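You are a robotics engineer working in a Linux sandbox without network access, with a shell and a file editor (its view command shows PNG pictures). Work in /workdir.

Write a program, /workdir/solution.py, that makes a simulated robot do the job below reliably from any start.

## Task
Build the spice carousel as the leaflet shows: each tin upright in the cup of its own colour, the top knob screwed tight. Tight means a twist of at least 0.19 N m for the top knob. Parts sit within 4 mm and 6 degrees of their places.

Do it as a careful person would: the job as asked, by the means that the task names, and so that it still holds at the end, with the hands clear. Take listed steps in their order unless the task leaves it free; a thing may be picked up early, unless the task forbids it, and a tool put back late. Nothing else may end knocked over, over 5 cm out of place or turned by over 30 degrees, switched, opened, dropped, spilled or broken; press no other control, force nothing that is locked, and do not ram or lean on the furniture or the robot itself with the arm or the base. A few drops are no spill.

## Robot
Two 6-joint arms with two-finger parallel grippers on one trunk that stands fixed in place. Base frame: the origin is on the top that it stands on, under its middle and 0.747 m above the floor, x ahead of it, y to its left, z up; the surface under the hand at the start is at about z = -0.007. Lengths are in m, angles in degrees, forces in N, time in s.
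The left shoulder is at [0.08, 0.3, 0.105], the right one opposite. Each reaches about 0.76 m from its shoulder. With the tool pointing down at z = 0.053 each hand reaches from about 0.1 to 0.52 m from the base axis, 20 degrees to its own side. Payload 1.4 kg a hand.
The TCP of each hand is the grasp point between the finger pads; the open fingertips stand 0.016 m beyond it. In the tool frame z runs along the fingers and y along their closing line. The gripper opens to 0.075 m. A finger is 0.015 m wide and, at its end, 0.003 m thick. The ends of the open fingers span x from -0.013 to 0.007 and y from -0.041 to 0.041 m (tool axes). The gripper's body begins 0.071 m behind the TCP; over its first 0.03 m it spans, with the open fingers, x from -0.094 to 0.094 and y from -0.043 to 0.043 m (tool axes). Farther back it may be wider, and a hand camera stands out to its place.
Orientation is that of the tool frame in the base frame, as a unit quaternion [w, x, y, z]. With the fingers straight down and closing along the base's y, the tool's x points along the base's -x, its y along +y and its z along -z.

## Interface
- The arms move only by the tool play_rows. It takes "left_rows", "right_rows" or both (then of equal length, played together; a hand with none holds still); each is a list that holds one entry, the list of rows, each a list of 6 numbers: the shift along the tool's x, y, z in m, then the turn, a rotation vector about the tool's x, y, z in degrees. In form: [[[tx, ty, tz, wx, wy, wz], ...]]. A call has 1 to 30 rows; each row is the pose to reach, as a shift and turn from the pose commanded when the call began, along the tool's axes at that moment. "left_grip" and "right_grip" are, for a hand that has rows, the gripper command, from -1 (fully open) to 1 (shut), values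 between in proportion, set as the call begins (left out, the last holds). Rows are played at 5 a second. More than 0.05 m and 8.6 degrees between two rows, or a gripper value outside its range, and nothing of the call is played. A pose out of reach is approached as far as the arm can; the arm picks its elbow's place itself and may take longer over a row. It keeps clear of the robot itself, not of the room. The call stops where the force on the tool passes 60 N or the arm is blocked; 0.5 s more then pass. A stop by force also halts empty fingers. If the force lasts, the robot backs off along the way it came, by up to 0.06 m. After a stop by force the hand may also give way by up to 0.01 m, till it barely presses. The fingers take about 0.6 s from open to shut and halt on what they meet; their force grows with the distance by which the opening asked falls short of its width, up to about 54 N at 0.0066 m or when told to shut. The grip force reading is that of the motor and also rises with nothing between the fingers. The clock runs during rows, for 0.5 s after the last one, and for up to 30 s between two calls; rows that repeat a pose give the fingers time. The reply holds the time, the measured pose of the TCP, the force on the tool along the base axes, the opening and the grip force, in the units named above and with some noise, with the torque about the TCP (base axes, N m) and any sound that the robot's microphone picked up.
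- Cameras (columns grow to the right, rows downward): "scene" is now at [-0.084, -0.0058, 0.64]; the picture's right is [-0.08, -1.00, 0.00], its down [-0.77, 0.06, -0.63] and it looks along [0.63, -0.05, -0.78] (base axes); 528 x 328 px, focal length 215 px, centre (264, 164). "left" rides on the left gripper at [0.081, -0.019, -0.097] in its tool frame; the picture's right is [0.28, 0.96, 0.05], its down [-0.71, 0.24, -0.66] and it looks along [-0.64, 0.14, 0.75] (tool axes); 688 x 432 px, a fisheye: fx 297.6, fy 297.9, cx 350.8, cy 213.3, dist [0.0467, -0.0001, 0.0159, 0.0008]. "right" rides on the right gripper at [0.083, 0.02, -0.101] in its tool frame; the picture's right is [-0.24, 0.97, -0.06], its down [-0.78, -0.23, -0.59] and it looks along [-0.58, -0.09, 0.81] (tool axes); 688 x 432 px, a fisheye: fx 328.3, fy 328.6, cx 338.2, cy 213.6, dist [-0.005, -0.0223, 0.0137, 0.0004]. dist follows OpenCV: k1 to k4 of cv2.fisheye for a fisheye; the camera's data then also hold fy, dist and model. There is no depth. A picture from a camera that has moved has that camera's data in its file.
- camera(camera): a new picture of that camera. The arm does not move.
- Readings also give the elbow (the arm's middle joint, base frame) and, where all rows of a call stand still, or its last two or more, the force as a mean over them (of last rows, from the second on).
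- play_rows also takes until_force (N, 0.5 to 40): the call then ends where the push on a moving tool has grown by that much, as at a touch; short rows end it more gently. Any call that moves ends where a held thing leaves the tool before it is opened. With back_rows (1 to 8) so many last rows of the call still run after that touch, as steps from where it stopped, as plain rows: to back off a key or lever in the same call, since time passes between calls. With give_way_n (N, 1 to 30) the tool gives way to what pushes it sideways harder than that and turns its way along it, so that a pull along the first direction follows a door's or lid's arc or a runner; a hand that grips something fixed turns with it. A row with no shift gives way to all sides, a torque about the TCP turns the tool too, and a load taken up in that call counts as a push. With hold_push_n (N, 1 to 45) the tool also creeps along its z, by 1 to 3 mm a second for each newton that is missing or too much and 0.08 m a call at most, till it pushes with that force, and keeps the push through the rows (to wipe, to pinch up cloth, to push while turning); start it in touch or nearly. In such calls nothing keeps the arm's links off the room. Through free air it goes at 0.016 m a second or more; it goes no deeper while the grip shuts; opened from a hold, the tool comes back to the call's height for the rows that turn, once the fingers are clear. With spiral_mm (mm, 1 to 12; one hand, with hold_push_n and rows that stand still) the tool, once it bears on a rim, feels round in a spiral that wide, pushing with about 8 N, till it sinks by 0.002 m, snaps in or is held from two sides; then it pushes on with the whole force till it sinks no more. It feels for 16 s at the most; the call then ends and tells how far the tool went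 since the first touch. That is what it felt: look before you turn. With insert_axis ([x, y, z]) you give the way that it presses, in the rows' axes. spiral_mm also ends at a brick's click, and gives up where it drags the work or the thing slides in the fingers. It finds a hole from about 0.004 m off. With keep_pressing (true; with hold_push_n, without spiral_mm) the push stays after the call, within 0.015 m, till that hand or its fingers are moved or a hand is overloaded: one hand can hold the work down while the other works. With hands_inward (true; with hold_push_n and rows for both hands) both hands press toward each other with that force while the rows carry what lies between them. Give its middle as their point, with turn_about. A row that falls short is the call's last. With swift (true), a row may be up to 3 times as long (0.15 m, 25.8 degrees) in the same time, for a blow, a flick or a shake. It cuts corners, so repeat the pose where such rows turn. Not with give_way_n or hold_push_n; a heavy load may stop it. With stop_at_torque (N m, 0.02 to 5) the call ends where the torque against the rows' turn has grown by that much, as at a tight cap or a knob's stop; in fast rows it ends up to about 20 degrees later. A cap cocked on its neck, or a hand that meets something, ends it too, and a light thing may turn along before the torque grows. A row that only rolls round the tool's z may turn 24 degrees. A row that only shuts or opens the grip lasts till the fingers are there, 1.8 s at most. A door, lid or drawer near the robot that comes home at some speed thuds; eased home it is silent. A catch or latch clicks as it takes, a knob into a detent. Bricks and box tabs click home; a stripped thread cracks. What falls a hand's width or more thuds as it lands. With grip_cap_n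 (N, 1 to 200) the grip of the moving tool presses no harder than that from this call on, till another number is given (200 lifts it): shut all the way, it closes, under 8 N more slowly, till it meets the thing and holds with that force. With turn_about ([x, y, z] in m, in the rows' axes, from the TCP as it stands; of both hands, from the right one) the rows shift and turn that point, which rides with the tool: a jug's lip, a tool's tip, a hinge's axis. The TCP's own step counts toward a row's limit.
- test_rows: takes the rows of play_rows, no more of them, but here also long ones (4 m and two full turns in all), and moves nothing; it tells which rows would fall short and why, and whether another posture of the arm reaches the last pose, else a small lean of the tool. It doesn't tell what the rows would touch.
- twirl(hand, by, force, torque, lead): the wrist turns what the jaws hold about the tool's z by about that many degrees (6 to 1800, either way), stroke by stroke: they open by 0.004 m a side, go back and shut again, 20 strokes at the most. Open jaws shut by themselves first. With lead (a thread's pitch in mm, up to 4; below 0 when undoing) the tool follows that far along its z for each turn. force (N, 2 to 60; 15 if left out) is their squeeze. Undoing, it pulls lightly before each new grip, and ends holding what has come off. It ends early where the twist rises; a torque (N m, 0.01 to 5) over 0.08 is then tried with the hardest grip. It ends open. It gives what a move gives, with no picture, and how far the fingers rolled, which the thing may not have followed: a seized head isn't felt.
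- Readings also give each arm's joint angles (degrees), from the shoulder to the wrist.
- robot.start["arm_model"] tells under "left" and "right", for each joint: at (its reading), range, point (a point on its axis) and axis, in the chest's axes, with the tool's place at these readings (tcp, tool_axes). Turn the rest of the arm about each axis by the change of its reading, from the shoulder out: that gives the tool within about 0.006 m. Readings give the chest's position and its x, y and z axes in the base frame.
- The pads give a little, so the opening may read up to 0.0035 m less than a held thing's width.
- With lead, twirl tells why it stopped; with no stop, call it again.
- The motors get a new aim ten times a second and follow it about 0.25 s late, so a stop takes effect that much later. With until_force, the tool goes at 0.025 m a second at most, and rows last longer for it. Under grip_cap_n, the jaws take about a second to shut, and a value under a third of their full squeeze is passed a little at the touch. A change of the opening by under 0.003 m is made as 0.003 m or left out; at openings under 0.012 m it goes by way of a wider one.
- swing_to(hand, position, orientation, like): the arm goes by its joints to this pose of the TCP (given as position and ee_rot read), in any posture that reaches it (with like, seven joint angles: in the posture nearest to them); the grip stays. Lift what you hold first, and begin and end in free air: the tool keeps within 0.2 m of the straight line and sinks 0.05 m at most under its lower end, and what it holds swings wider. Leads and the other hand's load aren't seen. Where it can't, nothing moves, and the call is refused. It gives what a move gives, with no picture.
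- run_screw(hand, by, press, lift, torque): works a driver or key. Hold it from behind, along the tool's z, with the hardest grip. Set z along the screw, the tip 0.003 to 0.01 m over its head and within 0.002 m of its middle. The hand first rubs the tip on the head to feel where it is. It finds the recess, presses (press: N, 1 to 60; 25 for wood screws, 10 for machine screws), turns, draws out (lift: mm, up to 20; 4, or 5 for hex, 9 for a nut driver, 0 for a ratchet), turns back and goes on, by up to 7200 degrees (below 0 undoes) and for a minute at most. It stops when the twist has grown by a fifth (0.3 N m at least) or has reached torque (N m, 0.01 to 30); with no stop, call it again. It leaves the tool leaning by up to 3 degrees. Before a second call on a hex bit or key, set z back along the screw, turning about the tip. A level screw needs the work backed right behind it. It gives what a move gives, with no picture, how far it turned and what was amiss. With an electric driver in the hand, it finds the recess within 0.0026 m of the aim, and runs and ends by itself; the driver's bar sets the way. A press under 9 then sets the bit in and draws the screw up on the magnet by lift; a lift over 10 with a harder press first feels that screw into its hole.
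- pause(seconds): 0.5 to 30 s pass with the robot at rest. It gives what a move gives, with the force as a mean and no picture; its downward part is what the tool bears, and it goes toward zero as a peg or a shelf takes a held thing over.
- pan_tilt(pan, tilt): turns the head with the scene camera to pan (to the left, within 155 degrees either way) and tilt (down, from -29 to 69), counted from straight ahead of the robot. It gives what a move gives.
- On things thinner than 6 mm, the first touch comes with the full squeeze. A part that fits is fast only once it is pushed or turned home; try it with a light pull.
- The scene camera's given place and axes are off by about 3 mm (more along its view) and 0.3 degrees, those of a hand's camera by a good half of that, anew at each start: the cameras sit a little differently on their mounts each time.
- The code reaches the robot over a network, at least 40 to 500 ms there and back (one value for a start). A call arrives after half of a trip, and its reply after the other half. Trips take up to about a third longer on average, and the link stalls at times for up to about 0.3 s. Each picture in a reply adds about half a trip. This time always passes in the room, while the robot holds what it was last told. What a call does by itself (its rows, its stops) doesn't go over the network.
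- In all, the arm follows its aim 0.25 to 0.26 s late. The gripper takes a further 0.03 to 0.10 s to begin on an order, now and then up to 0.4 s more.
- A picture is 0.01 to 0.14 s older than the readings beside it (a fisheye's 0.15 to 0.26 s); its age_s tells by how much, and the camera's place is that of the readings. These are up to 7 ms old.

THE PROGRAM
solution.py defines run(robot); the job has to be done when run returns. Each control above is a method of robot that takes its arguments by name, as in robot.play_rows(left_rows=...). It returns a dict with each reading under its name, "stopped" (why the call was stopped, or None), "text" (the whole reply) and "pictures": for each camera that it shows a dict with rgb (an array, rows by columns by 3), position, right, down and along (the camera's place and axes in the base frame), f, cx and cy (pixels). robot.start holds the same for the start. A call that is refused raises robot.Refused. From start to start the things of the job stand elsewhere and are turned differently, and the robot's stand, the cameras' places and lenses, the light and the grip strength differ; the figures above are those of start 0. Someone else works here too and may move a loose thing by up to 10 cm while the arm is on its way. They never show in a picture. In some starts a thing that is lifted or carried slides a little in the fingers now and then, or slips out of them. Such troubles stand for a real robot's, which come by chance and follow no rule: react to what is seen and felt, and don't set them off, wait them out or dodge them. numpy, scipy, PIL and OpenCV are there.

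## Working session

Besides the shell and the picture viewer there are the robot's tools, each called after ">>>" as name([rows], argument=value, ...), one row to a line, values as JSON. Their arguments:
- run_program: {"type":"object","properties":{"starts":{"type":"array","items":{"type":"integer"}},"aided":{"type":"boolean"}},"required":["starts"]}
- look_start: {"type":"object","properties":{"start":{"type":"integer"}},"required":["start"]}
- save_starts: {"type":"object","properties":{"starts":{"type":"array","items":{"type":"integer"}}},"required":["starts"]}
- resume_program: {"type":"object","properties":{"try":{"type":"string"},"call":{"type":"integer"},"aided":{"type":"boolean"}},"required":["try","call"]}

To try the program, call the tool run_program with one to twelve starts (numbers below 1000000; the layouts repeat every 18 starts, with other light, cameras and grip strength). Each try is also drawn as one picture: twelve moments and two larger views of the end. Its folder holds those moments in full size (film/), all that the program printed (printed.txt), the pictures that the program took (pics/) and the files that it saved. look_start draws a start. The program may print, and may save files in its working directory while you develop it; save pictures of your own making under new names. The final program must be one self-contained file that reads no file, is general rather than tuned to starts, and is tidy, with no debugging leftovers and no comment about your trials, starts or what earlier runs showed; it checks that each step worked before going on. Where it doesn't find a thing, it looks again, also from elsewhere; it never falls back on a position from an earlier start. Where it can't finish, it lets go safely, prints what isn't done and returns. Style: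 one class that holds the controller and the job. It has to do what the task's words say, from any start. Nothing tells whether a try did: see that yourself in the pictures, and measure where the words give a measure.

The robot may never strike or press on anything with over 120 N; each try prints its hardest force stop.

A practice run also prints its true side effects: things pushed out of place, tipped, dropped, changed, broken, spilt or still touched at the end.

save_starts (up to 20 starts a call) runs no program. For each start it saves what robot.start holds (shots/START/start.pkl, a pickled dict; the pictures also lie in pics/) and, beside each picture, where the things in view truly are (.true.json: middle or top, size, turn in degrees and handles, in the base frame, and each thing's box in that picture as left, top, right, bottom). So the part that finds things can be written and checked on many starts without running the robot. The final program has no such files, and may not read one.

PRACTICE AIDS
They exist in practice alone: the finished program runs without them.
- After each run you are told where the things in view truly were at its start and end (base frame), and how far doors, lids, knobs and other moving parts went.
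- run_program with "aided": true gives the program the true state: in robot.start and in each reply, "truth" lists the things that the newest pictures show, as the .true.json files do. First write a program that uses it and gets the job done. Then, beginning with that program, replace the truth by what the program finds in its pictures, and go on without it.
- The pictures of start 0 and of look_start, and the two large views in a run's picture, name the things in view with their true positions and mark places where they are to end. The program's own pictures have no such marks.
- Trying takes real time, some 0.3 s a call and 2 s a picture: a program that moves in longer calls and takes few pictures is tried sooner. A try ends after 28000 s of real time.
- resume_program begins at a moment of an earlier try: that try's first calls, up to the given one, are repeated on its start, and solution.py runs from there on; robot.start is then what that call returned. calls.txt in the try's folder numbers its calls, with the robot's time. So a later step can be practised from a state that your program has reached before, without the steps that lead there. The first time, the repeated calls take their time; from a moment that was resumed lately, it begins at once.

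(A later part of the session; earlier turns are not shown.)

```bash
cd /workdir && cat src/a_head.py src/b_init.py src/c_motion.py
```

```text
"""Builds the spice carousel.

One Kalman filter holds the places of all parts, their common size and the errors of arms and
cameras. Every picture updates it by fitting the parts' outlines. All poses are 4 x 4 matrices in
the robot's base axes with z = 0 on the table. An "aim" is a pose of a hand, given as
(x, y, z, yaw, pitch, bank) of the point between its pads; pitch leans the fingers outward.
"""
import re
from types import SimpleNamespace

import cv2
import numpy as np
from numpy.linalg import inv, norm
from scipy import ndimage
from scipy.linalg import block_diag
from scipy.optimize import linear_sum_assignment
from scipy.spatial.transform import Rotation

MM = 0.001
DEG = np.pi / 180


def shift(offset):
    offset = np.asarray(offset, float)
    pose = np.tile(np.eye(4), offset.shape[:-1] + (1, 1))
    pose[..., :3, 3] = offset
    return pose


def turn(axis, angle):
    pose = np.tile(np.eye(4), np.shape(angle) + (1, 1))
    i, j = (axis + 1) % 3, (axis + 2) % 3
    pose[..., i, i] = pose[..., j, j] = np.cos(angle)
    pose[..., j, i] = np.sin(angle)
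    pose[..., i, j] = -np.sin(angle)
    return pose


def nudge(step):
    """The pose of a shift and a rotation vector."""
    pose = shift(step[..., :3])
    pose[..., :3, :3] = Rotation.from_rotvec(step[..., 3:]).as_matrix()
    return pose


def step_of(pose):
    return np.concatenate([pose[..., :3, 3], Rotation.from_matrix(pose[..., :3, :3]).as_rotvec()], -1)


def moved(pose, points):
    return points @ np.swapaxes(pose[..., :3, :3], -1, -2) + pose[..., None, :3, 3]


def adjoint(pose):
    """Takes a small step in the axes of a pose to the same step in the outer axes."""
    axes = pose[:3, :3]
    return np.block([[axes, np.cross(pose[:3, 3], axes.T).T], [np.zeros((3, 3)), axes]])


def wrap(angle):
    return (angle + np.pi) % (2 * np.pi) - np.pi


def ring(count):
    angle = np.arange(count) * 2 * np.pi / count
    return np.c_[np.cos(angle), np.sin(angle), np.zeros(count)]


def grid(*axes):
    return np.stack(np.meshgrid(*axes, indexing="ij"), -1).reshape(-1, len(axes))


def rounded(corners):
    """A path through five corners, which it cuts a little."""
    path = np.stack([np.interp(np.arange(-2, 51) / 12, range(5), column) for column in corners.T], 1)
    return ndimage.uniform_filter1d(path, 5, axis=0, mode="nearest")


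def spread(across, along, tilt, spin):
    """Standard deviations of a pose, from mm and degrees."""
    return np.array([across * MM, across * MM, along * MM, tilt * DEG, tilt * DEG, spin * DEG])


def raised(aim, height):
    """An aim so much higher. Fingers that lean inward straighten on the way, which the wrist needs."""
    aim = aim + np.multiply.outer(height, [0, 0, 1, 0, 0, 0])
    aim[..., 4] *= np.exp(-4.0 * (aim[..., 4] < 0) * height)
    return aim


# ---------------------------------------------------------------- the robot

SHOULDER = np.array([0.06, 0.3, 0.105])
LINKS = [((0, 0, 0), 2), ((0.02, 0, 0), 1), ((0, 0, 0.264), 1), ((0.245, 0, 0.06), 1),
         ((0.074, 0, 0), 2), ((0, 0, 0), 0)]
TOOL = turn(1, 90 * DEG) @ shift([0.044, 0, 0.1663])
PAD = shift([0, 0, 0.008])
FULL_OPENING = 0.075
STIFFNESS = np.array([80, 80, 80, 10, 10, 10])  # of the joints, in N m per radian


def chain(angles):
    """Poses of the six joints and of the tool, from the shoulder."""
    poses = [np.eye(4)]
    for k, (offset, axis) in enumerate(LINKS):
        poses.append(poses[-1] @ shift(offset) @ turn(axis, angles[..., k]))
    return poses[1:] + [poses[-1] @ TOOL]


def joint_angles(tool):
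    """Inverse of chain; NaN where the pose is out of reach."""
    wrist = tool @ inv(TOOL)
    x, y, z = np.moveaxis(wrist[..., :3, 3], -1, 0)
    swing = np.arctan2(y, x)
    axes = turn(2, -swing) @ wrist
    dip = np.arctan2(-axes[..., 2, 0], axes[..., 0, 0])
    out, up = np.hypot(x, y) - 0.02 - 0.074 * np.cos(dip), z + 0.074 * np.sin(dip)
    span, upper, fore = np.hypot(out, up), 0.264, np.hypot(0.245, 0.06)
    with np.errstate(invalid="ignore"):
        lean = np.arctan2(out, up) - np.arccos((upper ** 2 + span ** 2 - fore ** 2) / (2 * upper * span))
    elbow = np.arctan2(0.06, 0.245) - np.arctan2(up - upper * np.cos(lean), out - upper * np.sin(lean)) - lean
    return np.stack([swing, lean, elbow, dip - lean - elbow, np.arcsin(np.clip(axes[..., 1, 0], -1, 1)),
                     np.arctan2(-axes[..., 1, 2], axes[..., 1, 1])], -1)


def tool_pose(aim):
    return (shift(aim[..., :3]) @ turn(2, aim[..., 3]) @ turn(0, aim[..., 5])
            @ turn(1, np.pi - aim[..., 4]) @ inv(PAD))


def aim_of(tool):
    closing = tool[:3, 1]
    yaw, bank = np.arctan2(-closing[0], closing[1]), np.arcsin(closing[2])
    ahead = (turn(0, -bank) @ turn(2, -yaw) @ tool)[:3, 2]
    return np.r_[(tool @ PAD)[:3, 3], yaw, np.arctan2(ahead[0], -ahead[2]), bank]


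def holding(grip, point, yaw):
    """The aims with these yaws that hold a part upright on a point. A grip is an aim in the part's frame."""
    aims = np.tile(grip, np.shape(yaw) + (1,))
    aims[..., :3], aims[..., 3] = point + turn(2, yaw - grip[3])[..., :3, :3] @ grip[:3], yaw
    return aims


def hand_balls(opening, camera):
    """Balls (x, y, z, radius) that fill fingers, gripper body and camera, in the tool frame."""
    balls = []
    for z in (14.5, 10, 5, -1, -8, -16, -25, -35, -46, -59):
        radius = min(1.5 + 0.16 * (14.5 - z), 12)
        far = np.interp(z, (-55, -40, 16), (-94, -55, -6))
        for x in np.linspace(far + radius, 7 - radius, 5):
            balls += [(x, side * (opening / 2 / MM + radius), z, radius) for side in (-1, 1)]
    balls += [(x, y, -87, 17) for x in (-78, -56, -34, -12) for y in (-28, 0, 28)]
    balls += [(-88, y, -77, 8) for y in range(-24, 25, 12)]
    balls += [(-44, 0, z, 35) for z in (-120, -150, -180)]
    x, y, z = camera / MM
    balls += [(x * share, y * share, -121, 9) for share in (0, 0.2, 0.4, 0.6, 0.8)]
    return np.array(balls + [(x + 9, y, z - 11, 21)]) * MM


FINGER_BALLS = slice(100)
UPPER_ARM = np.array([(0, 0, z, radius) for z, radius in (
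    (0, 47), (60, 42), (90, 36), (120, 36), (160, 36), (200, 36), (264, 56))]) * MM
FOREARM = np.array([(0.04, 0, 0.04, 0.055)] + [(x, 0, 0.06, 0.04) for x in np.linspace(0.08, 0.245, 5)])
WRIST = np.array([(0.005, 0, 0, 0.052), (0.074, 0, 0.01, 0.04), (0.03, 0, 0.05, 0.04), (0.074, 0, 0.07, 0.045)])
MAST = np.array([(-0.27 * z, 0, z, 0.04) for z in np.arange(0, 0.6, 0.04)])
# What the robot keeps its hands off: the mast, and the plates under the shoulders.
BODY = np.vstack([MAST[:10], (0, 0, 0, 0.06)] + [(0.06, y, 0.025, 0.047) for y in (-0.372, -0.228, 0.228, 0.372)])
# Foot of the mast, shoulders and their plates as upright cylinders (x, y, radius, height).
STAND = [(0, 0, 0.055, 0.1)] + [
    (0.06, side * y, radius, height) for side in (-1, 1)
    for y, radius, height in ((0.23, 0.05, 0.025), (0.3, 0.044, 0.11), (0.37, 0.05, 0.025))]

# ---------------------------------------------------------------- the parts

# Colours of the parts, in a white-balanced picture where the table has the brightness GROUND.
GROUND = 90
COLOURS = {
    "paprika": (178, 63, 47), "turmeric": (226, 189, 51), "oregano": (66, 127, 59), "cinnamon": (118, 79, 47),
    "poppy": (57, 98, 177), "garlic": (229, 227, 225), "cumin": (223, 125, 46), "sumac": (105, 75, 156),
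    "pepper": (38, 40, 35), "ginger": (226, 140, 173), "base": (27, 30, 29), "ball race": (133, 134, 128),
    "large turntable": (145, 110, 45), "small turntable": (145, 110, 45), "spacer": (95, 72, 49),
    "collar": (173, 149, 64), "knob": (80, 57, 33)}
# Each turntable's cups, anticlockwise from above, and the radius they stand on.
CUPS = {"large turntable": (("paprika", "turmeric", "oregano", "cinnamon", "poppy", "garlic"), 75),
        "small turntable": (("cumin", "sumac", "pepper", "ginger"), 51)}
DISC, CUP_HEIGHT = 6, 11.7
THREAD = 12  # length of the post's thin tip, which ends in a ledge
TINS = CUPS["large turntable"][0] + CUPS["small turntable"][0]


def cup_places(turntable):
    names, radius = CUPS[turntable]
    return dict(zip(names, ring(len(names)) * radius + [0, 0, DISC]))


def turntable_solids(name, radius, height):
    return [((0, 0), [(radius, 0), (radius, DISC)]), ((0, 0), [(14, DISC), (14, height), (5.3, height)])] + [
        (place[:2], [(25.55, DISC), (25.55, DISC + CUP_HEIGHT)]) for place in cup_places(name).values()]


# Each kind of part as turned solids: (axis, profile of (radius, height)), in mm at the nominal size.
SOLIDS = {
    "base": [((0, 0), [(74.7, 0), (74.7, 12), (68, 13), (30, 17)]), ((0, 0), [(4.9, 18), (4.9, 192.5)]),
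             ((0, 0), [(3.6, 192.5), (3.6, 204.5)])],
    "ball race": [((0, 0), [(23.8, 0), (23.8, 11.8), (5.2, 11.8)])],
    "large turntable": turntable_solids("large turntable", 103.8, 36),
    "spacer": [((0, 0), [(14.8, 0), (14.8, 55.6), (5.2, 55.6)])],
    "small turntable": turntable_solids("small turntable", 79.8, 56),
    "collar": [((0, 0), [(11.85, 0), (11.85, 11.7), (5.3, 11.7)])],
    "knob": [((0, 0), [(11.8, 0), (11.8, 18)]),
             ((0, 0), [(10, 11.2), (17.8, 17), (17.8, 28), (15.6, 31.8), (9, 33.3)])],
    "tin": [((0, 0), [(21.7, 0), (21.7, 33.6), (21.7, 54.5)])]}
TALL = "tin", "spacer", "knob"  # the kinds that can lie on their side
# The parts that go on the post, and how high their feet come to lie (mm).
STACK = {"ball race": 18, "large turntable": 30, "spacer": 66, "small turntable": 122, "collar": 178, "knob": 192.5}
# The leaflet's order. Tins go in by opposite pairs, which keeps their turntable level.
ORDER = ("ball race", "large turntable", "paprika", "cinnamon", "turmeric", "poppy", "oregano", "garlic",
         "spacer", "small turntable", "cumin", "pepper", "sumac", "ginger", "collar", "knob")
# How each kind is held: height of the pads and width there (mm), squeeze (N), pitches to place it with (degrees).
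GRIPS = {
    "ball race": (13, 48, 50, (44, 38, 32)), "large turntable": (25, 28, 50, (46, 40, 34)),
    "spacer": (46, 30, 45, (46, 52, 42)), "small turntable": (42, 28, 50, (42, 48, 37)),
    "collar": (12.5, 24, 40, (34, 40, 29)), "knob": (25, 35, 50, (38, 44, 33)),
    "tin": (43, 43.4, 25, (12, 0, 22, 30, 38, 46))}


class CarouselBuilder:
    SIZE, LIFT = 0, 1  # in the state: the parts' common size; the height of the base frame over the table
    PLAY = spread(0.5, 0.5, 0.15, 0.2)  # what the model of an arm's errors leaves over
    SLIP = np.array([MM, 0.3 * MM, MM, 0.6 * DEG, 2.5 * DEG, 0.6 * DEG])  # how a part shifts between the pads
    EDGE_NOISE = 0.35  # pixels
    FEWEST = 24  # edge points that a fit needs
    SURPRISE = 45  # chi-square beyond which a fit is not believed
    MATCH = 0.42  # edge agreement from which a part counts as seen
    FOUND = 0.36  # edge agreement, less colour misfit, from which a lost part counts as found
    FLEX = 0.5 * MM  # how far each newton of push bends a hand up beyond its readings
    SLACK = 0.014  # how much wider than a part the jaws open
    HOVER = 0.07  # height over its grip from which a hand comes down on a part
    TIGHT = 0.19  # N m
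    PITCHES = GRIPS["tin"][3] + (-10, -20, -30, -38, 54)  # with which a part can be taken at all
    YAWS = np.arange(-180, 180, 10) * DEG
    MAP = np.arange(-0.14, 0.9, 0.01), np.arange(-0.85, 1.0, 0.01)  # cells that cover the reach of the arms

    def __init__(self, robot):
        self.robot = robot
        self.random = np.random.default_rng(0)
        self.setbacks, self.twists = 0, [0]
        self.state, self.cov = np.zeros(0), np.zeros((0, 0))
        self.add_states([0.045, 0.005])
        self.state[:] = 1, 0.005
        self.head = SimpleNamespace(name="scene", white=np.full(3, 1e3), lens=self.add_states(spread(3, 5, 0.3, 0.3)),
                                    play=self.add_states(self.PLAY))
        self.arms = self.left, self.right = self.new_arm("left", 1), self.new_arm("right", -1)
        self.parts = {name: SimpleNamespace(name=name, kind="tin" if name in TINS else name, pose=None, holder=None,
                                            done=False, sure=False, by_ends=False, tries=0, missed=[], refuted=[],
                                            index=self.add_states(np.zeros(6)))
                      for name in COLOURS}
        self.base = self.parts["base"]
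        self.votes = np.zeros([len(axis) for axis in self.MAP])
        self.table, self.front = self.votes == 0, np.full(len(self.MAP[1]), 9.0)
        self.read(robot.start)
        for arm in self.arms:
            arm.mount = inv(arm.shoulder @ chain(arm.angles)[6]) @ camera_pose(robot.start["pictures"][arm.name])
            arm.looked = arm.angles

    def add_states(self, deviations):
        index = slice(len(self.state), len(self.state) + len(deviations))
        self.state = np.pad(self.state, (0, len(deviations)))
        self.cov = np.pad(self.cov, (0, len(deviations)))
        self.cov[index, index] = np.diag(np.square(deviations))
        return index

    def new_arm(self, name, side):
        errors = [[1, 1, 1.2, 1.5, 1.5, 2.5], [0.3, 0.4, 0.5, 0.7, 0.8, 0.5], [0, 0.05, 0.08, 0.3, 0, 0]]
        return SimpleNamespace(
            name=name, side=side, aligned=False, parked=False, post_seen_at=np.zeros(3), barred=[],
            shoulder=shift(SHOULDER * [1, side, 1]), white=np.full(3, 1e3),
            limits=np.array([[-145, -88, -66, -88, -88, -118], [145, 118, 85, 88, 88, 118]]) * DEG,
            root=self.add_states(spread(3, 3, 0.9, 0)), errors=self.add_states(np.ravel(errors) * DEG),
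            lens=self.add_states(spread(1.5, 2, 0.2, 0.2)), play=self.add_states(self.PLAY))

    # ------------------------------------------------------------ moving

    def read(self, reply):
        self.reply = reply
        for arm in self.arms:
            pose = shift(reply[arm.name + "_position"])
            pose[:3, :3] = Rotation.from_quat(np.roll(reply[arm.name + "_ee_rot"], -1)).as_matrix()
            arm.angles = joint_angles(inv(arm.shoulder) @ pose)
            arm.opening = reply[arm.name + "_gripper_width"]

    def root(self, arm):
        return shift([0, 0, self.state[self.LIFT]]) @ arm.shoulder @ nudge(self.state[arm.root])

    @staticmethod
    def error_terms(angles):
        """What each joint's error grows with: a constant, its angle, and the weight on it."""
        load = np.zeros_like(angles)
        bend = np.cumsum(angles[..., 1:4], -1)
        load[..., 3] = 1.3 * np.cos(bend[..., 2])
        load[..., 2] = load[..., 3] + 5 * np.cos(bend[..., 1] - 0.24)
        load[..., 1] = load[..., 2] + 8.5 * np.sin(bend[..., 0])
        return np.stack([np.ones_like(angles), angles, load], -2)

    def joint_errors(self, arm, angles):
        return (self.error_terms(angles) * self.state[arm.errors].reshape(3, 6)).sum(-2)

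    def links(self, arm, angles):
        """True poses of joints and tool at these readings."""
        root = self.root(arm)
        poses = [root @ pose for pose in chain(angles + self.joint_errors(arm, angles))]
        return poses[:6] + [poses[6] @ nudge(self.state[arm.play])]

    def tool(self, arm):
        return self.links(arm, arm.angles)[6]

    def readings_for(self, arm, aim):
        true = joint_angles(inv(self.root(arm)) @ tool_pose(aim) @ inv(nudge(self.state[arm.play])))
        return true - self.joint_errors(arm, true - self.joint_errors(arm, true))

    @staticmethod
    def leeway(arm, angles):
        """How far the joints are from their limits."""
        return np.nan_to_num(np.minimum(angles - arm.limits[0], arm.limits[1] - angles).min(-1), nan=-1)

    def take_over(self, arm):
        """Commands the pose that the arm is in, so that later rows count from a known pose."""
        arm.sent, arm.trim, arm.push = arm.angles, np.zeros(6), 0
        arm.aim = aim_of(self.tool(arm))
        self.read(self.robot.swing_to(hand=arm.name, position=list(self.reply[arm.name + "_position"]),
                                      orientation=list(self.reply[arm.name + "_ee_rot"])))

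    def play(self, arm, path, **options):
        """Plays joint readings as rows. Tells whether they ran to their end."""
        rows = step_of(inv(chain(arm.sent)[6]) @ chain(path)[6])
        rows[:, 3:] /= DEG
        self.read(self.robot.play_rows(**{arm.name + "_rows": [rows.tolist()]}, **options))
        arm.sent, why = path[-1], self.reply["stopped"]
        short = re.search(r"approached as far.*?row (\d+)", self.reply["text"])
        if short:
            arm.barred.append(path[min(int(short[1]), len(path)) - 1])
            why = why or "a pose was out of reach"
        if why:
            self.take_over(arm)
            if "torque" not in why:
                raise RuntimeError(why)
        return not why

    def commands_for(self, arm, aims, push):
        """The commands that bring the soft joints to these aims while the pads bear down with a force."""
        path = self.readings_for(arm, aims)
        heights = (chain(path[:, None] + 1e-4 * np.eye(7, 6))[6] @ PAD)[..., 2, 3]
        levers = (heights[:, :6] - heights[:, 6:]) / 1e-4
        return np.clip(path + arm.trim - push * levers / STIFFNESS, *arm.limits)

    def follow(self, arm, aims, pace=1.0, **options):
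        """Moves along closely spaced aims, starting and stopping softly."""
        if self.leeway(arm, self.readings_for(arm, aims)).min() < -DEG:
            raise RuntimeError("a pose is out of reach")
        path = np.vstack([arm.sent, self.commands_for(arm, aims, arm.push)])
        poses = chain(path)[6]
        steps = step_of(inv(poses[:-1]) @ poses[1:])
        rows = np.maximum(norm(steps[:, :3], axis=1) / 0.03, norm(steps[:, 3:], axis=1) / (6.2 * DEG)) / pace
        rows = np.r_[0, np.cumsum(rows + 1e-6)]
        calls = int(np.ceil(rows[-1] / 27))
        time = np.linspace(0, 1, int(np.ceil(rows[-1] / calls + 0.7)) + 1)[1:]
        eased = np.r_[np.interp(time, (0, 0.1, 0.2, 0.8, 0.9, 1), (0, 0.03, 0.12, 0.88, 0.97, 1)), 1]
        arm.aim = aims[-1]
        for call in range(calls):
            at = (call + eased) * rows[-1] / calls
            if not self.play(arm, np.stack([np.interp(at, rows, joint) for joint in path.T], 1), **options):
                return False
        return True

    def slide(self, arm, aim, pace=0.5, **options):
        """Moves in a straight line."""
        way = aim - arm.aim
        way[3] = wrap(way[3])
        return self.follow(arm, arm.aim + np.linspace(0, 1, 25)[1:, None] * way, pace, **options)

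    def lag(self, arm):
        """Where the pads are, from where they should be."""
        return (self.tool(arm) @ PAD)[:3, 3] - arm.aim[:3]

    def creep(self, arm, aim, heights, within):
        """Comes down over an aim by steps, and trims the command for what the soft joints fall short."""
        for step in range(len(heights) + 6):
            if step >= len(heights) and norm(self.lag(arm) * [1, 1, 0.6]) < within:
                return
            arm.trim = np.clip(arm.trim + 0.7 * (self.readings_for(arm, arm.aim) - arm.angles), -3 * DEG, 3 * DEG)
            self.slide(arm, raised(aim, heights[min(step, len(heights) - 1)]), 0.3)

    def set_jaws(self, arm, opening, force=200):
        grip = float(np.clip(1 - 2 * opening / FULL_OPENING, -1, 1))
        self.play(arm, arm.sent[None], grip_cap_n=force, **{arm.name + "_grip": grip})

    @staticmethod
    def polar_aim(arm, bearing, reach, height, yaw, pitch):
        """An aim as seen from the shoulder; angles in degrees, counted toward the arm's own side."""
        bearing, yaw = arm.side * bearing * DEG, arm.side * yaw * DEG
        x, y = arm.shoulder[:2, 3] + reach * np.array([np.cos(bearing), np.sin(bearing)])
        return np.array([x, y, height, bearing + yaw, pitch * DEG, 0])

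    @staticmethod
    def to_polar(arm, aim):
        x, y = np.moveaxis(aim[..., :2] - arm.shoulder[:2, 3], -1, 0)
        polar = aim.copy()
        polar[..., 0], polar[..., 1] = np.arctan2(y, x), np.hypot(x, y)
        polar[..., 3] = wrap(aim[..., 3] - polar[..., 0])
        return polar

    @staticmethod
    def from_polar(arm, polar):
        aim = polar.copy()
        aim[..., 0] = arm.shoulder[0, 3] + polar[..., 1] * np.cos(polar[..., 0])
        aim[..., 1] = arm.shoulder[1, 3] + polar[..., 1] * np.sin(polar[..., 0])
        aim[..., 3] += polar[..., 0]
        return aim
```

```bash
cd /workdir && cat src/d_track.py src/e_find.py
```

```text
    # ------------------------------------------------------------ what is known of the parts

    @property
    def size(self):
        return self.state[self.SIZE]

    def known(self):
        return [part for part in self.parts.values() if part.pose is not None]

    def frame_of(self, holder):
        """The pose of the table (None), of an arm's tool or of a part."""
        if holder is None:
            return np.eye(4)
        if holder.name not in self.parts:
            return self.tool(holder)
        if holder.pose is None:
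            raise RuntimeError("the %s has been lost" % holder.name)
        return self.frame_of(holder.holder) @ holder.pose

    def scaled(self, part):
        """Takes a part's nominal shape to where it is."""
        return self.frame_of(part) @ np.diag([self.size] * 3 + [1])

    def place_of(self, part, height=0.0):
        return (self.scaled(part) @ [0, 0, height, 1])[:3]

    def attach(self, part, holder, pose, deviations):
        """Notes that a part has this pose and from now on moves with the holder."""
        part.holder, part.pose = holder, inv(self.frame_of(holder)) @ pose
        self.cov[part.index] = self.cov[:, part.index] = 0
        self.doubt(part, deviations)

    def upright(self, part):
        return self.frame_of(part)[2, 2] > 0.7

    @staticmethod
    def lying(part):
        return part.holder is None and abs(part.pose[2, 2]) < 0.7

    def forget(self, part):
        """Notes that a part is not where it was thought to be."""
        part.missed.append(self.place_of(part) * [1, 1, 0])
        part.pose = part.holder = None

    def doubt(self, part, deviations, about=np.eye(4)):
        """Notes that a part may have shifted and turned by these deviations, in a frame of its own."""
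        if self.lying(part):
            deviations = deviations[[2, 0, 1, 5, 3, 4]] + np.array([0, 0, 0, 7, 2, 0]) * DEG
            about = shift([0, 0, SHAPES[part.kind].height / 2])
        self.cov[part.index, part.index] += adjoint(about) * deviations ** 2 @ adjoint(about).T

    def influence(self, thing):
        """How the state moves a part, an arm's tool or the head, as steps in the table's axes."""
        if thing is not None and thing.name in self.parts:
            result = self.influence(thing.holder)
            result[:, thing.index] = adjoint(self.frame_of(thing))
            return result
        result = np.zeros((6, len(self.state)))
        result[2, self.LIFT] = thing is not None
        if thing is self.head:
            result[:, thing.play] = adjoint(thing.mount)
        elif thing is not None:
            links = self.links(thing, thing.angles)
            joints = np.stack([adjoint(pose)[:, 3 + axis] for pose, (_, axis) in zip(links, LINKS)], 1)
            result[:, thing.errors] = (joints[:, None] * self.error_terms(thing.angles)).reshape(6, -1)
            result[:, thing.root], result[:, thing.play] = adjoint(self.root(thing)), adjoint(links[6])
        return result

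    def eye(self, camera):
        if camera is self.head:
            stand = shift([0, 0, self.state[self.LIFT]]) @ camera.mount @ nudge(self.state[camera.play])
        else:
            stand = self.tool(camera) @ camera.mount
        return stand @ nudge(self.state[camera.lens])

    def relative_influence(self, view, part):
        """How the state moves a part (or the table) against a camera, and changes its size."""
        result = self.influence(part) - self.influence(view.camera)
        result[:, view.camera.lens] = -adjoint(view.pose)
        return np.vstack([result, np.eye(1, len(self.state), self.SIZE)])

    def arm_balls(self, arm, links, opening, load=()):
        """Balls that fill the upper arm, the forearm, the wrist, and the hand with its load."""
        hand = np.vstack([hand_balls(opening, arm.mount[:3, 3])] + [
            np.insert(moved(part.pose, SHAPES[part.kind].shell * self.size), 3, 0, axis=1) for part in load])
        return [np.concatenate([moved(pose, balls[:, :3]), 0 * pose[..., None, 3, 3:] + balls[:, 3:]], -1)
                for pose, balls in ((links[1], UPPER_ARM), (links[2], FOREARM), (links[3], WRIST), (links[6], hand))]

    def robot_balls(self, camera):
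        """Balls that cover what the robot hides from a camera."""
        return np.vstack([MAST] + [balls + [0, 0, 0, 0.008 * (camera is self.head)] for arm in self.arms
                                   for balls in self.arm_balls(arm, self.links(arm, arm.angles), arm.opening)])

    # ------------------------------------------------------------ measuring in pictures

    def picture(self, camera):
        picture = self.robot.camera(camera=camera.name)["pictures"][camera.name]
        if camera is self.head:
            camera.mount, kept = camera_pose(picture), 0
        else:
            camera.angles = joint_angles(inv(camera.shoulder) @ camera_pose(picture) @ inv(camera.mount))
            kept = 0.85 * np.exp(-norm(camera.angles - camera.looked) / (50 * DEG))
            camera.looked = camera.angles
        self.state[camera.play] *= kept
        self.cov[camera.play] *= kept
        self.cov[:, camera.play] *= kept
        self.cov[camera.play, camera.play] += (1 - kept ** 2) * np.diag(self.PLAY ** 2)
        rgb = picture["rgb"].astype(np.float32)
        rows, columns = np.indices(rgb.shape[:2])
        rim = picture["f"] if "dist" in picture else np.inf
        frame = np.hypot(columns - picture["cx"], rows - picture["cy"]) < rim
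        view = SimpleNamespace(camera=camera, picture=picture, grain=grain_of(rgb), pose=self.eye(camera),
                               frame=ndimage.binary_erosion(frame, iterations=4).astype(np.float32), match={},
                               missing=[], balls=self.robot_balls(camera))
        table = grid(np.arange(0.1, 0.52, 0.015), np.arange(-0.34, 0.54, 0.015), [0])
        table = pixels(view, table[self.in_sight(view, table, None)])
        colours = rgb[frame][::17]
        ground = np.median(sample(rgb, table) if len(table) > 30 else colours / 2, axis=0)
        camera.white += greys(colours[(colours.mean(1) > 1.3 * ground.mean()) & (colours.max(1) < 250)])
        balance = np.float32(camera.white.mean() / camera.white)
        view.rgb, view.ground = rgb * balance, ground * balance
        return view

    def in_sight(self, view, points, part):
        """Which of a part's points neither the picture's border, the robot nor another part hides."""
        seen = sample(view.frame, pixels(view, points)) > 0.5
        if not seen.any():
            return seen
        eye = view.pose[:3, 3]
        ray, balls = points - eye, view.balls[:, :3] - eye
        length = norm(ray, axis=1)[:, None]
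        along = ray / length @ balls.T
        seen &= ~((along > 0) & (along < length) & ((balls ** 2).sum(1) - along ** 2 < view.balls[:, 3] ** 2)).any(1)
        for other in self.known():
            if other is not part:
                local = moved(inv(self.scaled(other)), np.vstack([eye, points]))
                seen &= ~behind(local[0], local[1:], SHAPES[other.kind].core, 0.3 * MM)
        return seen

    def edges_of(self, view, part, change=np.eye(4)):
        """The edge points of a part that show after a change of its pose, their tangents, and their share."""
        pose = self.scaled(part)
        points, tangents = outline(SHAPES[part.kind], (inv(change @ pose) @ view.pose)[:3, 3])
        points = moved(pose, points)
        seen = self.in_sight(view, points, part) & (sample(view.frame, pixels(view, moved(change, points))) > 0.5)
        return points[seen], tangents[seen] @ pose[:3, :3].T, seen.mean()

    @staticmethod
    def slopes(view, points, origin):
        """How the pixels of these points move with a step (6) and with the size about the origin (1)."""
        slope = np.stack([pixels(view, points + 1e-5 * axis) - pixels(view, points) for axis in np.eye(3)], -1) / 1e-5
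        return np.concatenate([slope, np.cross(points[:, None], slope), slope @ (points - origin)[..., None]], -1)

    def align(self, view, points, tangents, cov):
        """Searches the likely steps for the one that lays these edges best on the picture's."""
        every = len(points) // 160 + 1
        points, tangents = points[::every], tangents[::every]
        about = shift(points.mean(0))
        values, vectors = np.linalg.eigh(cov[:6, :6])
        root = vectors * np.sqrt(np.maximum(values, 0))
        _, normals = pixels_and_normals(view, points, tangents)
        effect = (normals[..., None] * self.slopes(view, points, points)[..., :6]).sum(1) @ root
        _, reach, ways = np.linalg.svd(effect / np.sqrt(len(points)), full_matrices=False)
        if reach[0] < 0.6:
            return np.eye(4)
        root = adjoint(inv(about)) @ root @ ways.T
        best, blur = np.zeros((1, 6)), np.clip(reach[0] / 3, 1, 3.5)
        count = int(np.clip(60 * np.prod(np.maximum(reach / blur, 1)), 150, 2500))
        for width, blur in ((1e3, blur), (1.5 * blur, blur), (blur, (blur + 1) / 2), (1.2, 1), (0.6, 0.7)):
            noise = self.random.normal(0, np.minimum(width / (reach + 1e-9), 1.5 if width > 100 else 0.4), (count, 6))
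            tries = np.vstack([best, best[np.arange(count) % len(best)] + noise])
            poses = about @ nudge(tries @ root.T) @ inv(about)
            score = agreement(cv2.GaussianBlur(view.grain, (0, 0), blur), *pixels_and_normals(
                view, moved(poses, points), tangents @ poses[:, :3, :3].transpose(0, 2, 1)))
            order = np.argsort(0.004 * (tries ** 2).sum(1) - score.mean(1) * np.sqrt(blur))
            best, count = tries[order[:6]], 150
        return poses[order[0]]

    def fit(self, view, part, common):
        """Fits a part's outline. Gives the match and linear equations for the state, or None if hidden."""
        points, tangents, share = self.edges_of(view, part)
        if share < 0.15 or len(points) < self.FEWEST:
            return None
        influence = self.relative_influence(view, part)
        cov = influence @ self.cov @ influence.T
        if common is None:
            pose = self.align(view, points, tangents, cov)
        else:
            pose = self.align(view, moved(common, points), tangents, np.diag(spread(2, 1, 0, 0) ** 2)) @ common
        points, tangents, share = self.edges_of(view, part, pose)
        if len(points) < 20:
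            return None
        origin = self.place_of(part)
        about = adjoint(shift(origin))
        step = np.r_[about @ step_of(shift(-origin) @ pose @ shift(origin)), 0]
        for reach, tolerance in ((3, 1.2), (2, 0.8), (2, 0.5), (1.5, 0.5)):
            pose = shift(origin) @ nudge(inv(about) @ step[:6])
            now = moved(pose, (points - origin) * (1 + step[6] / self.size))
            at, normals = pixels_and_normals(view, now, tangents @ pose[:3, :3].T)
            offset, trust = nearest_edges(view, at, normals, reach)
            slope = (normals[..., None] * self.slopes(view, now, pose[:3, 3])).sum(1)
            crowd = min(np.median(norm(np.diff(at, axis=0), axis=1)) / 5, 1)
            weight = np.sqrt(trust * crowd) / (1 + (offset / tolerance / 2) ** 2) / self.EDGE_NOISE
            rows, wanted = slope * weight[:, None], (offset + slope @ step) * weight
            step = np.linalg.solve(4 * cov @ rows.T @ rows + np.eye(7), 4 * cov @ rows.T @ wanted)
        basis, rows = np.linalg.qr(rows)
        blur = 0.15 * norm(view.pose[:3, 3] - origin) / view.picture["f"] + 0.05 * MM
        bias = np.r_[[blur] * 3, [blur / SHAPES[part.kind].radius] * 4]
        bias = np.c_[rows[:, :6] @ about, rows[:, 6]] * bias
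        return SimpleNamespace(part=part, match=agreement(view.grain, at, normals).mean(), rows=rows @ influence,
                               wanted=basis.T @ wanted, share=share, noise=np.eye(7) + bias @ bias.T)

    def update(self, fits):
        """The Kalman update. Leaves out the fits that contradict the rest, and gives their parts."""
        odd = []
        while fits:
            rows = np.vstack([fit.rows for fit in fits])
            weight = inv(rows @ self.cov @ rows.T + block_diag(*[fit.noise for fit in fits]))
            pull = weight @ np.concatenate([fit.wanted for fit in fits])
            blocks = [slice(7 * k, 7 * k + 7) for k in range(len(fits))]
            surprise = [pull[block] @ np.linalg.solve(weight[block, block], pull[block]) for block in blocks]
            if max(surprise) < self.SURPRISE:
                gain = self.cov @ rows.T
                self.state += gain @ pull
                self.cov -= gain @ weight @ gain.T
                self.cov = (self.cov + self.cov.T) / 2
                break
            odd.append(fits.pop(int(np.argmax(surprise))).part)
        for part in self.parts.values():
            if part.pose is not None:
                part.pose = part.pose @ nudge(self.state[part.index])
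            self.state[part.index] = 0
        return odd

    def measure(self, view, parts, together=False):
        """Updates the state from these parts in a picture, and notes in the view how well they matched.

        With together, they are first searched for as one rigid group. Tells whether most were seen.
        """
        common = None
        if together:
            points, tangents, _ = zip(*[self.edges_of(view, part) for part in parts])
            if sum(map(len, points)) < self.FEWEST:
                return False
            influence = self.relative_influence(view, parts[0])
            common = self.align(view, np.vstack(points), np.vstack(tangents), influence @ self.cov @ influence.T)
        fits = [fit for fit in (self.fit(view, part, common) for part in parts) if fit]
        good = [fit for fit in fits if fit.match > self.MATCH]
        most = len(good) > 0.6 * len(fits)
        if most or not together:
            view.match.update({fit.part.name: fit.match for fit in fits})
            view.match.update({part.name: 0 for part in self.update(good)})
            view.missing = [fit.part for fit in fits if fit.share > 0.5 and not self.seen(view, fit.part)]
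            view.pose, view.balls = self.eye(view.camera), self.robot_balls(view.camera)
        return most

    def seen(self, view, part):
        return view.match.get(part.name, 0) > self.MATCH

    # ------------------------------------------------------------ finding the parts

    @staticmethod
    def off_table(view):
        """1 where a picture lacks the table's green, or is darker than a shadow on it."""
        red, yellow, light = np.moveaxis(tint(cv2.GaussianBlur(view.rgb, (0, 0), 0.8), view.ground.mean()), -1, 0)
        ground = tint(view.ground, GROUND)
        return np.float32((red > np.maximum(0.52, -2 * light - 0.1) * ground[0]) | (abs(yellow - ground[1]) > 0.085))

    def unexplained(self, view):
        """1 where a picture shows neither the robot nor a known part."""
        mask = view.frame.copy()
        dome = np.vstack([ring(12), ring(12)[:, [0, 2, 1]], ring(12)[:, [2, 0, 1]]])
        bodies = [ball[:3] + dome * ball[3] for ball in view.balls]
        bodies += [np.vstack([ring(20) * radius + [x, y, z] for z in (foot, top)])
                   for x, y, radius, foot, top in self.obstacles()]
        for points in bodies:
            if moved(inv(view.pose), points)[:, 2].min() > 0.02:
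                cv2.fillConvexPoly(mask, cv2.convexHull(pixels(view, points).round().astype(np.int32)), 0)
        return mask

    def map_table(self, view):
        """Notes where the table is, and where the leaflet or the table's far edge begins."""
        xs, ys = self.MAP
        at = pixels(view, grid(xs, ys, [0])).reshape(len(xs), len(ys), 2)
        self.votes += sample(self.unexplained(view) * (1 - 2 * self.off_table(view)), at)
        beyond = ndimage.median_filter(self.votes - 0.1 * (xs[:, None] > 0.6), 5) < 0
        self.table = ~ndimage.maximum_filter(ndimage.minimum_filter(beyond, (25, 19), mode="nearest"), (25, 19))
        ahead = self.table[xs > 0.35]
        self.front = np.where(ahead[0] & ~ahead[-1], np.maximum(xs[xs > 0.35][ahead.argmin(0)], 0.5), 9)

    def on_table(self, points, margin=0):
        cells = [np.interp(points[:, k], axis, np.arange(len(axis))).round().astype(int)
                 for k, axis in enumerate(self.MAP)]
        return ndimage.minimum_filter(self.table, 2 * margin + 1)[cells[0], cells[1]]

    def sightings(self, view, kind, free, size):
        """The poses on the table in which this kind of part fits a picture's edges best."""
        shape, eye = ROUND_SHAPES[kind], view.pose[:3, 3]
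        may_have_fallen = self.setbacks and kind in TALL
        inside = colour_patch(shape, eye, True)[::2] * size * [1, 1, 0.4 if may_have_fallen else 1]
        step = 0.003 if shape.radius < 0.05 else 0.004
        places = grid(*[np.arange(axis[0], axis[-1], step) for axis in self.MAP], [0])
        places = places[self.on_table(places) & (norm(abs(places) - SHOULDER, axis=1) < 0.7)]
        unlike = free * (self.off_table(view) - 0.5)
        places = places[sample(unlike, pixels(view, places[:, None] + inside)).sum(1) > 0.9]
        grain = cv2.GaussianBlur(view.grain, (0, 0), 0.5 if view.camera is self.head else 1.5)
        facing = shift(places) @ turn(2, np.arctan2(*(eye - places)[:, 1::-1].T))
        for rank, stance in enumerate(stances(shape, size)[:None if may_have_fallen else 1]):
            poses, seen_from = facing @ stance, (inv(stance) @ [0.4, 0, 0.5, 1])[:3]
            points, tangents = outline(shape, seen_from)
            every = len(points) // 60 + 1 | 1
            at, normals = pixels_and_normals(view, moved(poses, points[::every] * size),
                                             tangents[::every] @ poses[:, :3, :3].transpose(0, 2, 1))
            shown = sample(free, at)
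            match = (agreement(grain, at, normals) * shown).mean(1) / (0.7 * shown.mean(1) + 0.3) - 0.04 * (rank > 0)
            for _ in range(4 if rank else 16):
                if match.max(initial=0) > 0.25:
                    best = match.argmax()
                    at = pixels(view, moved(poses[best], colour_patch(shape, seen_from, not rank) * size))
                    middle = places[best] + [0, 0, 0.7 * inside[0, 2]]
                    yield SimpleNamespace(
                        kind=kind, pose=poses[best], size=size, match=match[best],
                        colour=np.median(sample(view.rgb, at)[sample(free, at) >= np.median(sample(free, at))], 0),
                        spot=eye + (middle - eye) * eye[2] / (eye[2] - middle[2]))
                    match[norm(places - places[best], axis=1) < 0.025] = 0

    @staticmethod
    def worth_of(view, sighting, part):
        """How likely a sighting is this part: by outline and colour, and near but not at where it was missed."""
        away = np.array([norm(sighting.pose[:2, 3] - place[:2]) for place in part.missed])
        refuted = sum(norm(sighting.pose[:2, 3] - place[:2]) < 0.025 for place in part.refuted)
        return (sighting.match - (part.kind != sighting.kind) - 0.12 * refuted
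                - 0.012 * colour_misfit(view, sighting.colour, part.name) ** 2 * (part.name not in CUPS)
                - (0.2 * away.min() + 0.05 * (away < 0.015).sum() if part.missed else 0))

    def find(self, view):
        """Looks in a picture for the parts whose place is not known, the large ones first."""
        small = ["tin", "ball race", "spacer", "knob", "collar"]
        for kinds in (["base"], ["large turntable"], ["small turntable"], small):
            wanted = [part for part in self.parts.values() if part.pose is None and part.kind in kinds]
            if not wanted:
                continue
            free = self.unexplained(view)
            sizes = (0.94, 0.98, 1.02, 1.06) if self.cov[self.SIZE, self.SIZE] > 0.03 ** 2 else [self.size]
            things = []
            for sighting in sorted((sighting for kind in kinds if any(part.kind == kind for part in wanted)
                                    for size in sizes for sighting in self.sightings(view, kind, free, size)),
                                   key=lambda sighting: -sighting.match):
                sighting.worth = [self.worth_of(view, sighting, part) for part in wanted]
                same = [thing for thing in things if norm(thing[0].spot - sighting.spot) < 0.03]
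                same[0].append(sighting) if same else things.append([sighting])
            worth = np.array([np.max([sighting.worth for sighting in thing], 0) for thing in things])
            worth = np.maximum(worth.reshape(-1, len(wanted)) - self.FOUND, 0)
            for row, column in zip(*linear_sum_assignment(-worth)):
                if worth[row, column] > 0:
                    part, best = wanted[column], max(things[row], key=lambda sighting: sighting.worth[column])
                    self.state[self.SIZE] = best.size
                    self.attach(part, None, best.pose, spread(3, 0, 0, 20 * (part.name in CUPS)))
                    part.sure, part.found_from = False, view.pose[:3, 3]
            wanted = [part for part in wanted if part.pose is not None]
            self.measure(view, wanted)
            for part in wanted:
                if not self.seen(view, part) or part.name in CUPS and not self.name_cups(view, part):
                    part.pose = None

    def name_cups(self, view, turntable):
        """A turntable's outline repeats with each cup: settles its turn by the colours. Tells if that is sure."""
        places = cup_places(turntable.name)
        turns = turn(2, np.arange(len(places)) * 2 * np.pi / len(places))
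        misfit = np.zeros(len(places))
        for k, (name, place) in enumerate(places.items()):
            tin = self.parts[name]
            height = SHAPES["tin"].height / MM if tin.holder is turntable else CUP_HEIGHT
            points = moved(self.scaled(turntable), (place + ring(12) * 15 + [0, 0, height + 1]) * MM)
            points = points[self.in_sight(view, points, None)]
            if len(points) > 5:
                colour = np.median(sample(view.rgb, pixels(view, points)), 0)
                misfit += np.roll([min(colour_misfit(view, colour, other), 9) for other in places], -k)
        best, second = np.argsort(misfit)[:2]
        sure = misfit[second] - misfit[best] > 4
        if sure and best:
            self.attach(turntable, turntable.holder, self.frame_of(turntable) @ inv(turns[best]), spread(2, 0, 0, 2))
        return sure

    def name_tins(self, view):
        """Settles by the colours of their lids which of the loose tins is which."""
        tins, colours = [], []
        for tin in self.known():
            if tin.kind == "tin" and tin.holder is None and self.upright(tin):
                lid = moved(self.scaled(tin), colour_patch(SHAPES["tin"], None, True))
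                if self.in_sight(view, lid, tin).mean() > 0.7:
                    tins.append(tin)
                    colours.append(np.median(sample(view.rgb, pixels(view, lid)), 0))
        if tins:
            _, order = linear_sum_assignment([colour_misfit(view, colours, tin.name) for tin in tins])
            for tin, (pose, index) in zip(tins, [(tins[k].pose, tins[k].index) for k in order]):
                tin.pose, tin.index = pose, index

    def load_of(self, holder):
        """The known parts that a hand or a part carries."""
        return [part for direct in self.known() if direct.holder is holder for part in [direct] + self.load_of(direct)]

    def refit(self, view, part, deviations, about=np.eye(4)):
        """Searches for a part and its load in a wider range. If they are not there, nothing changes."""
        cov = self.cov.copy()
        self.doubt(part, deviations, about)
        found = self.measure(view, [part] + self.load_of(part), together=True)
        if not found:
            self.cov = cov
        return found

    def glance(self):
        """Takes a scene picture, and follows what has been moved. Tells whether all is as it was."""
        view = self.picture(self.head)
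        before = {part.name: self.place_of(part) for part in self.known() if part.holder is None}
        carousel = [self.base] + self.load_of(self.base)
        self.measure(view, self.known())
        missing = view.missing
        for part in missing:
            if part.holder is None and not self.load_of(part):
                if not self.refit(view, part, spread(4, 0, 0, 5 * (part.name in CUPS))) and self.vacated(view, part):
                    self.forget(part)
        if len(carousel) > 1 and sum(part.done for part in missing) > sum(self.seen(view, part) for part in carousel):
            self.refit(view, self.base, spread(50, 0, 0, 0))
        if len(self.known()) < len(self.parts):
            self.map_table(view)
            self.find(view)
        return all(self.parts[name].pose is not None and norm(self.place_of(self.parts[name]) - place) < 0.008
                   for name, place in before.items())

    def vacated(self, view, part):
        """Whether a picture shows bare table where some of a part should be."""
        shape = ROUND_SHAPES[part.kind]
        face = moved(self.scaled(part), ring(16) * 0.7 * shape.radius + [0, 0, shape.core[0, 4]])
        face = face[self.in_sight(view, face, part)]
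        return sample(self.off_table(view), pixels(view, face)).sum() < len(face) - 3

    def look(self, arm):
        """Takes a picture with a hand's camera and measures all that it shows."""
        view = self.picture(arm)
        for part in self.known():
            if part.done and part.name in CUPS:
                self.doubt(part, spread(0.1, 0, 0.2, 0.7))
        if arm.aligned:
            self.measure(view, self.known())
        elif sum(self.edges_of(view, part)[2] > 0.6 for part in self.known()) > 3:
            arm.aligned = self.measure(view, self.known(), together=True)
        for part in self.known():
            if not part.sure and self.seen(view, part):
                first, now = part.found_from - self.place_of(part), view.pose[:3, 3] - self.place_of(part)
                part.sure = norm(now) < 0.5 and first @ now < np.cos(20 * DEG) * norm(first) * norm(now)
        return view
```

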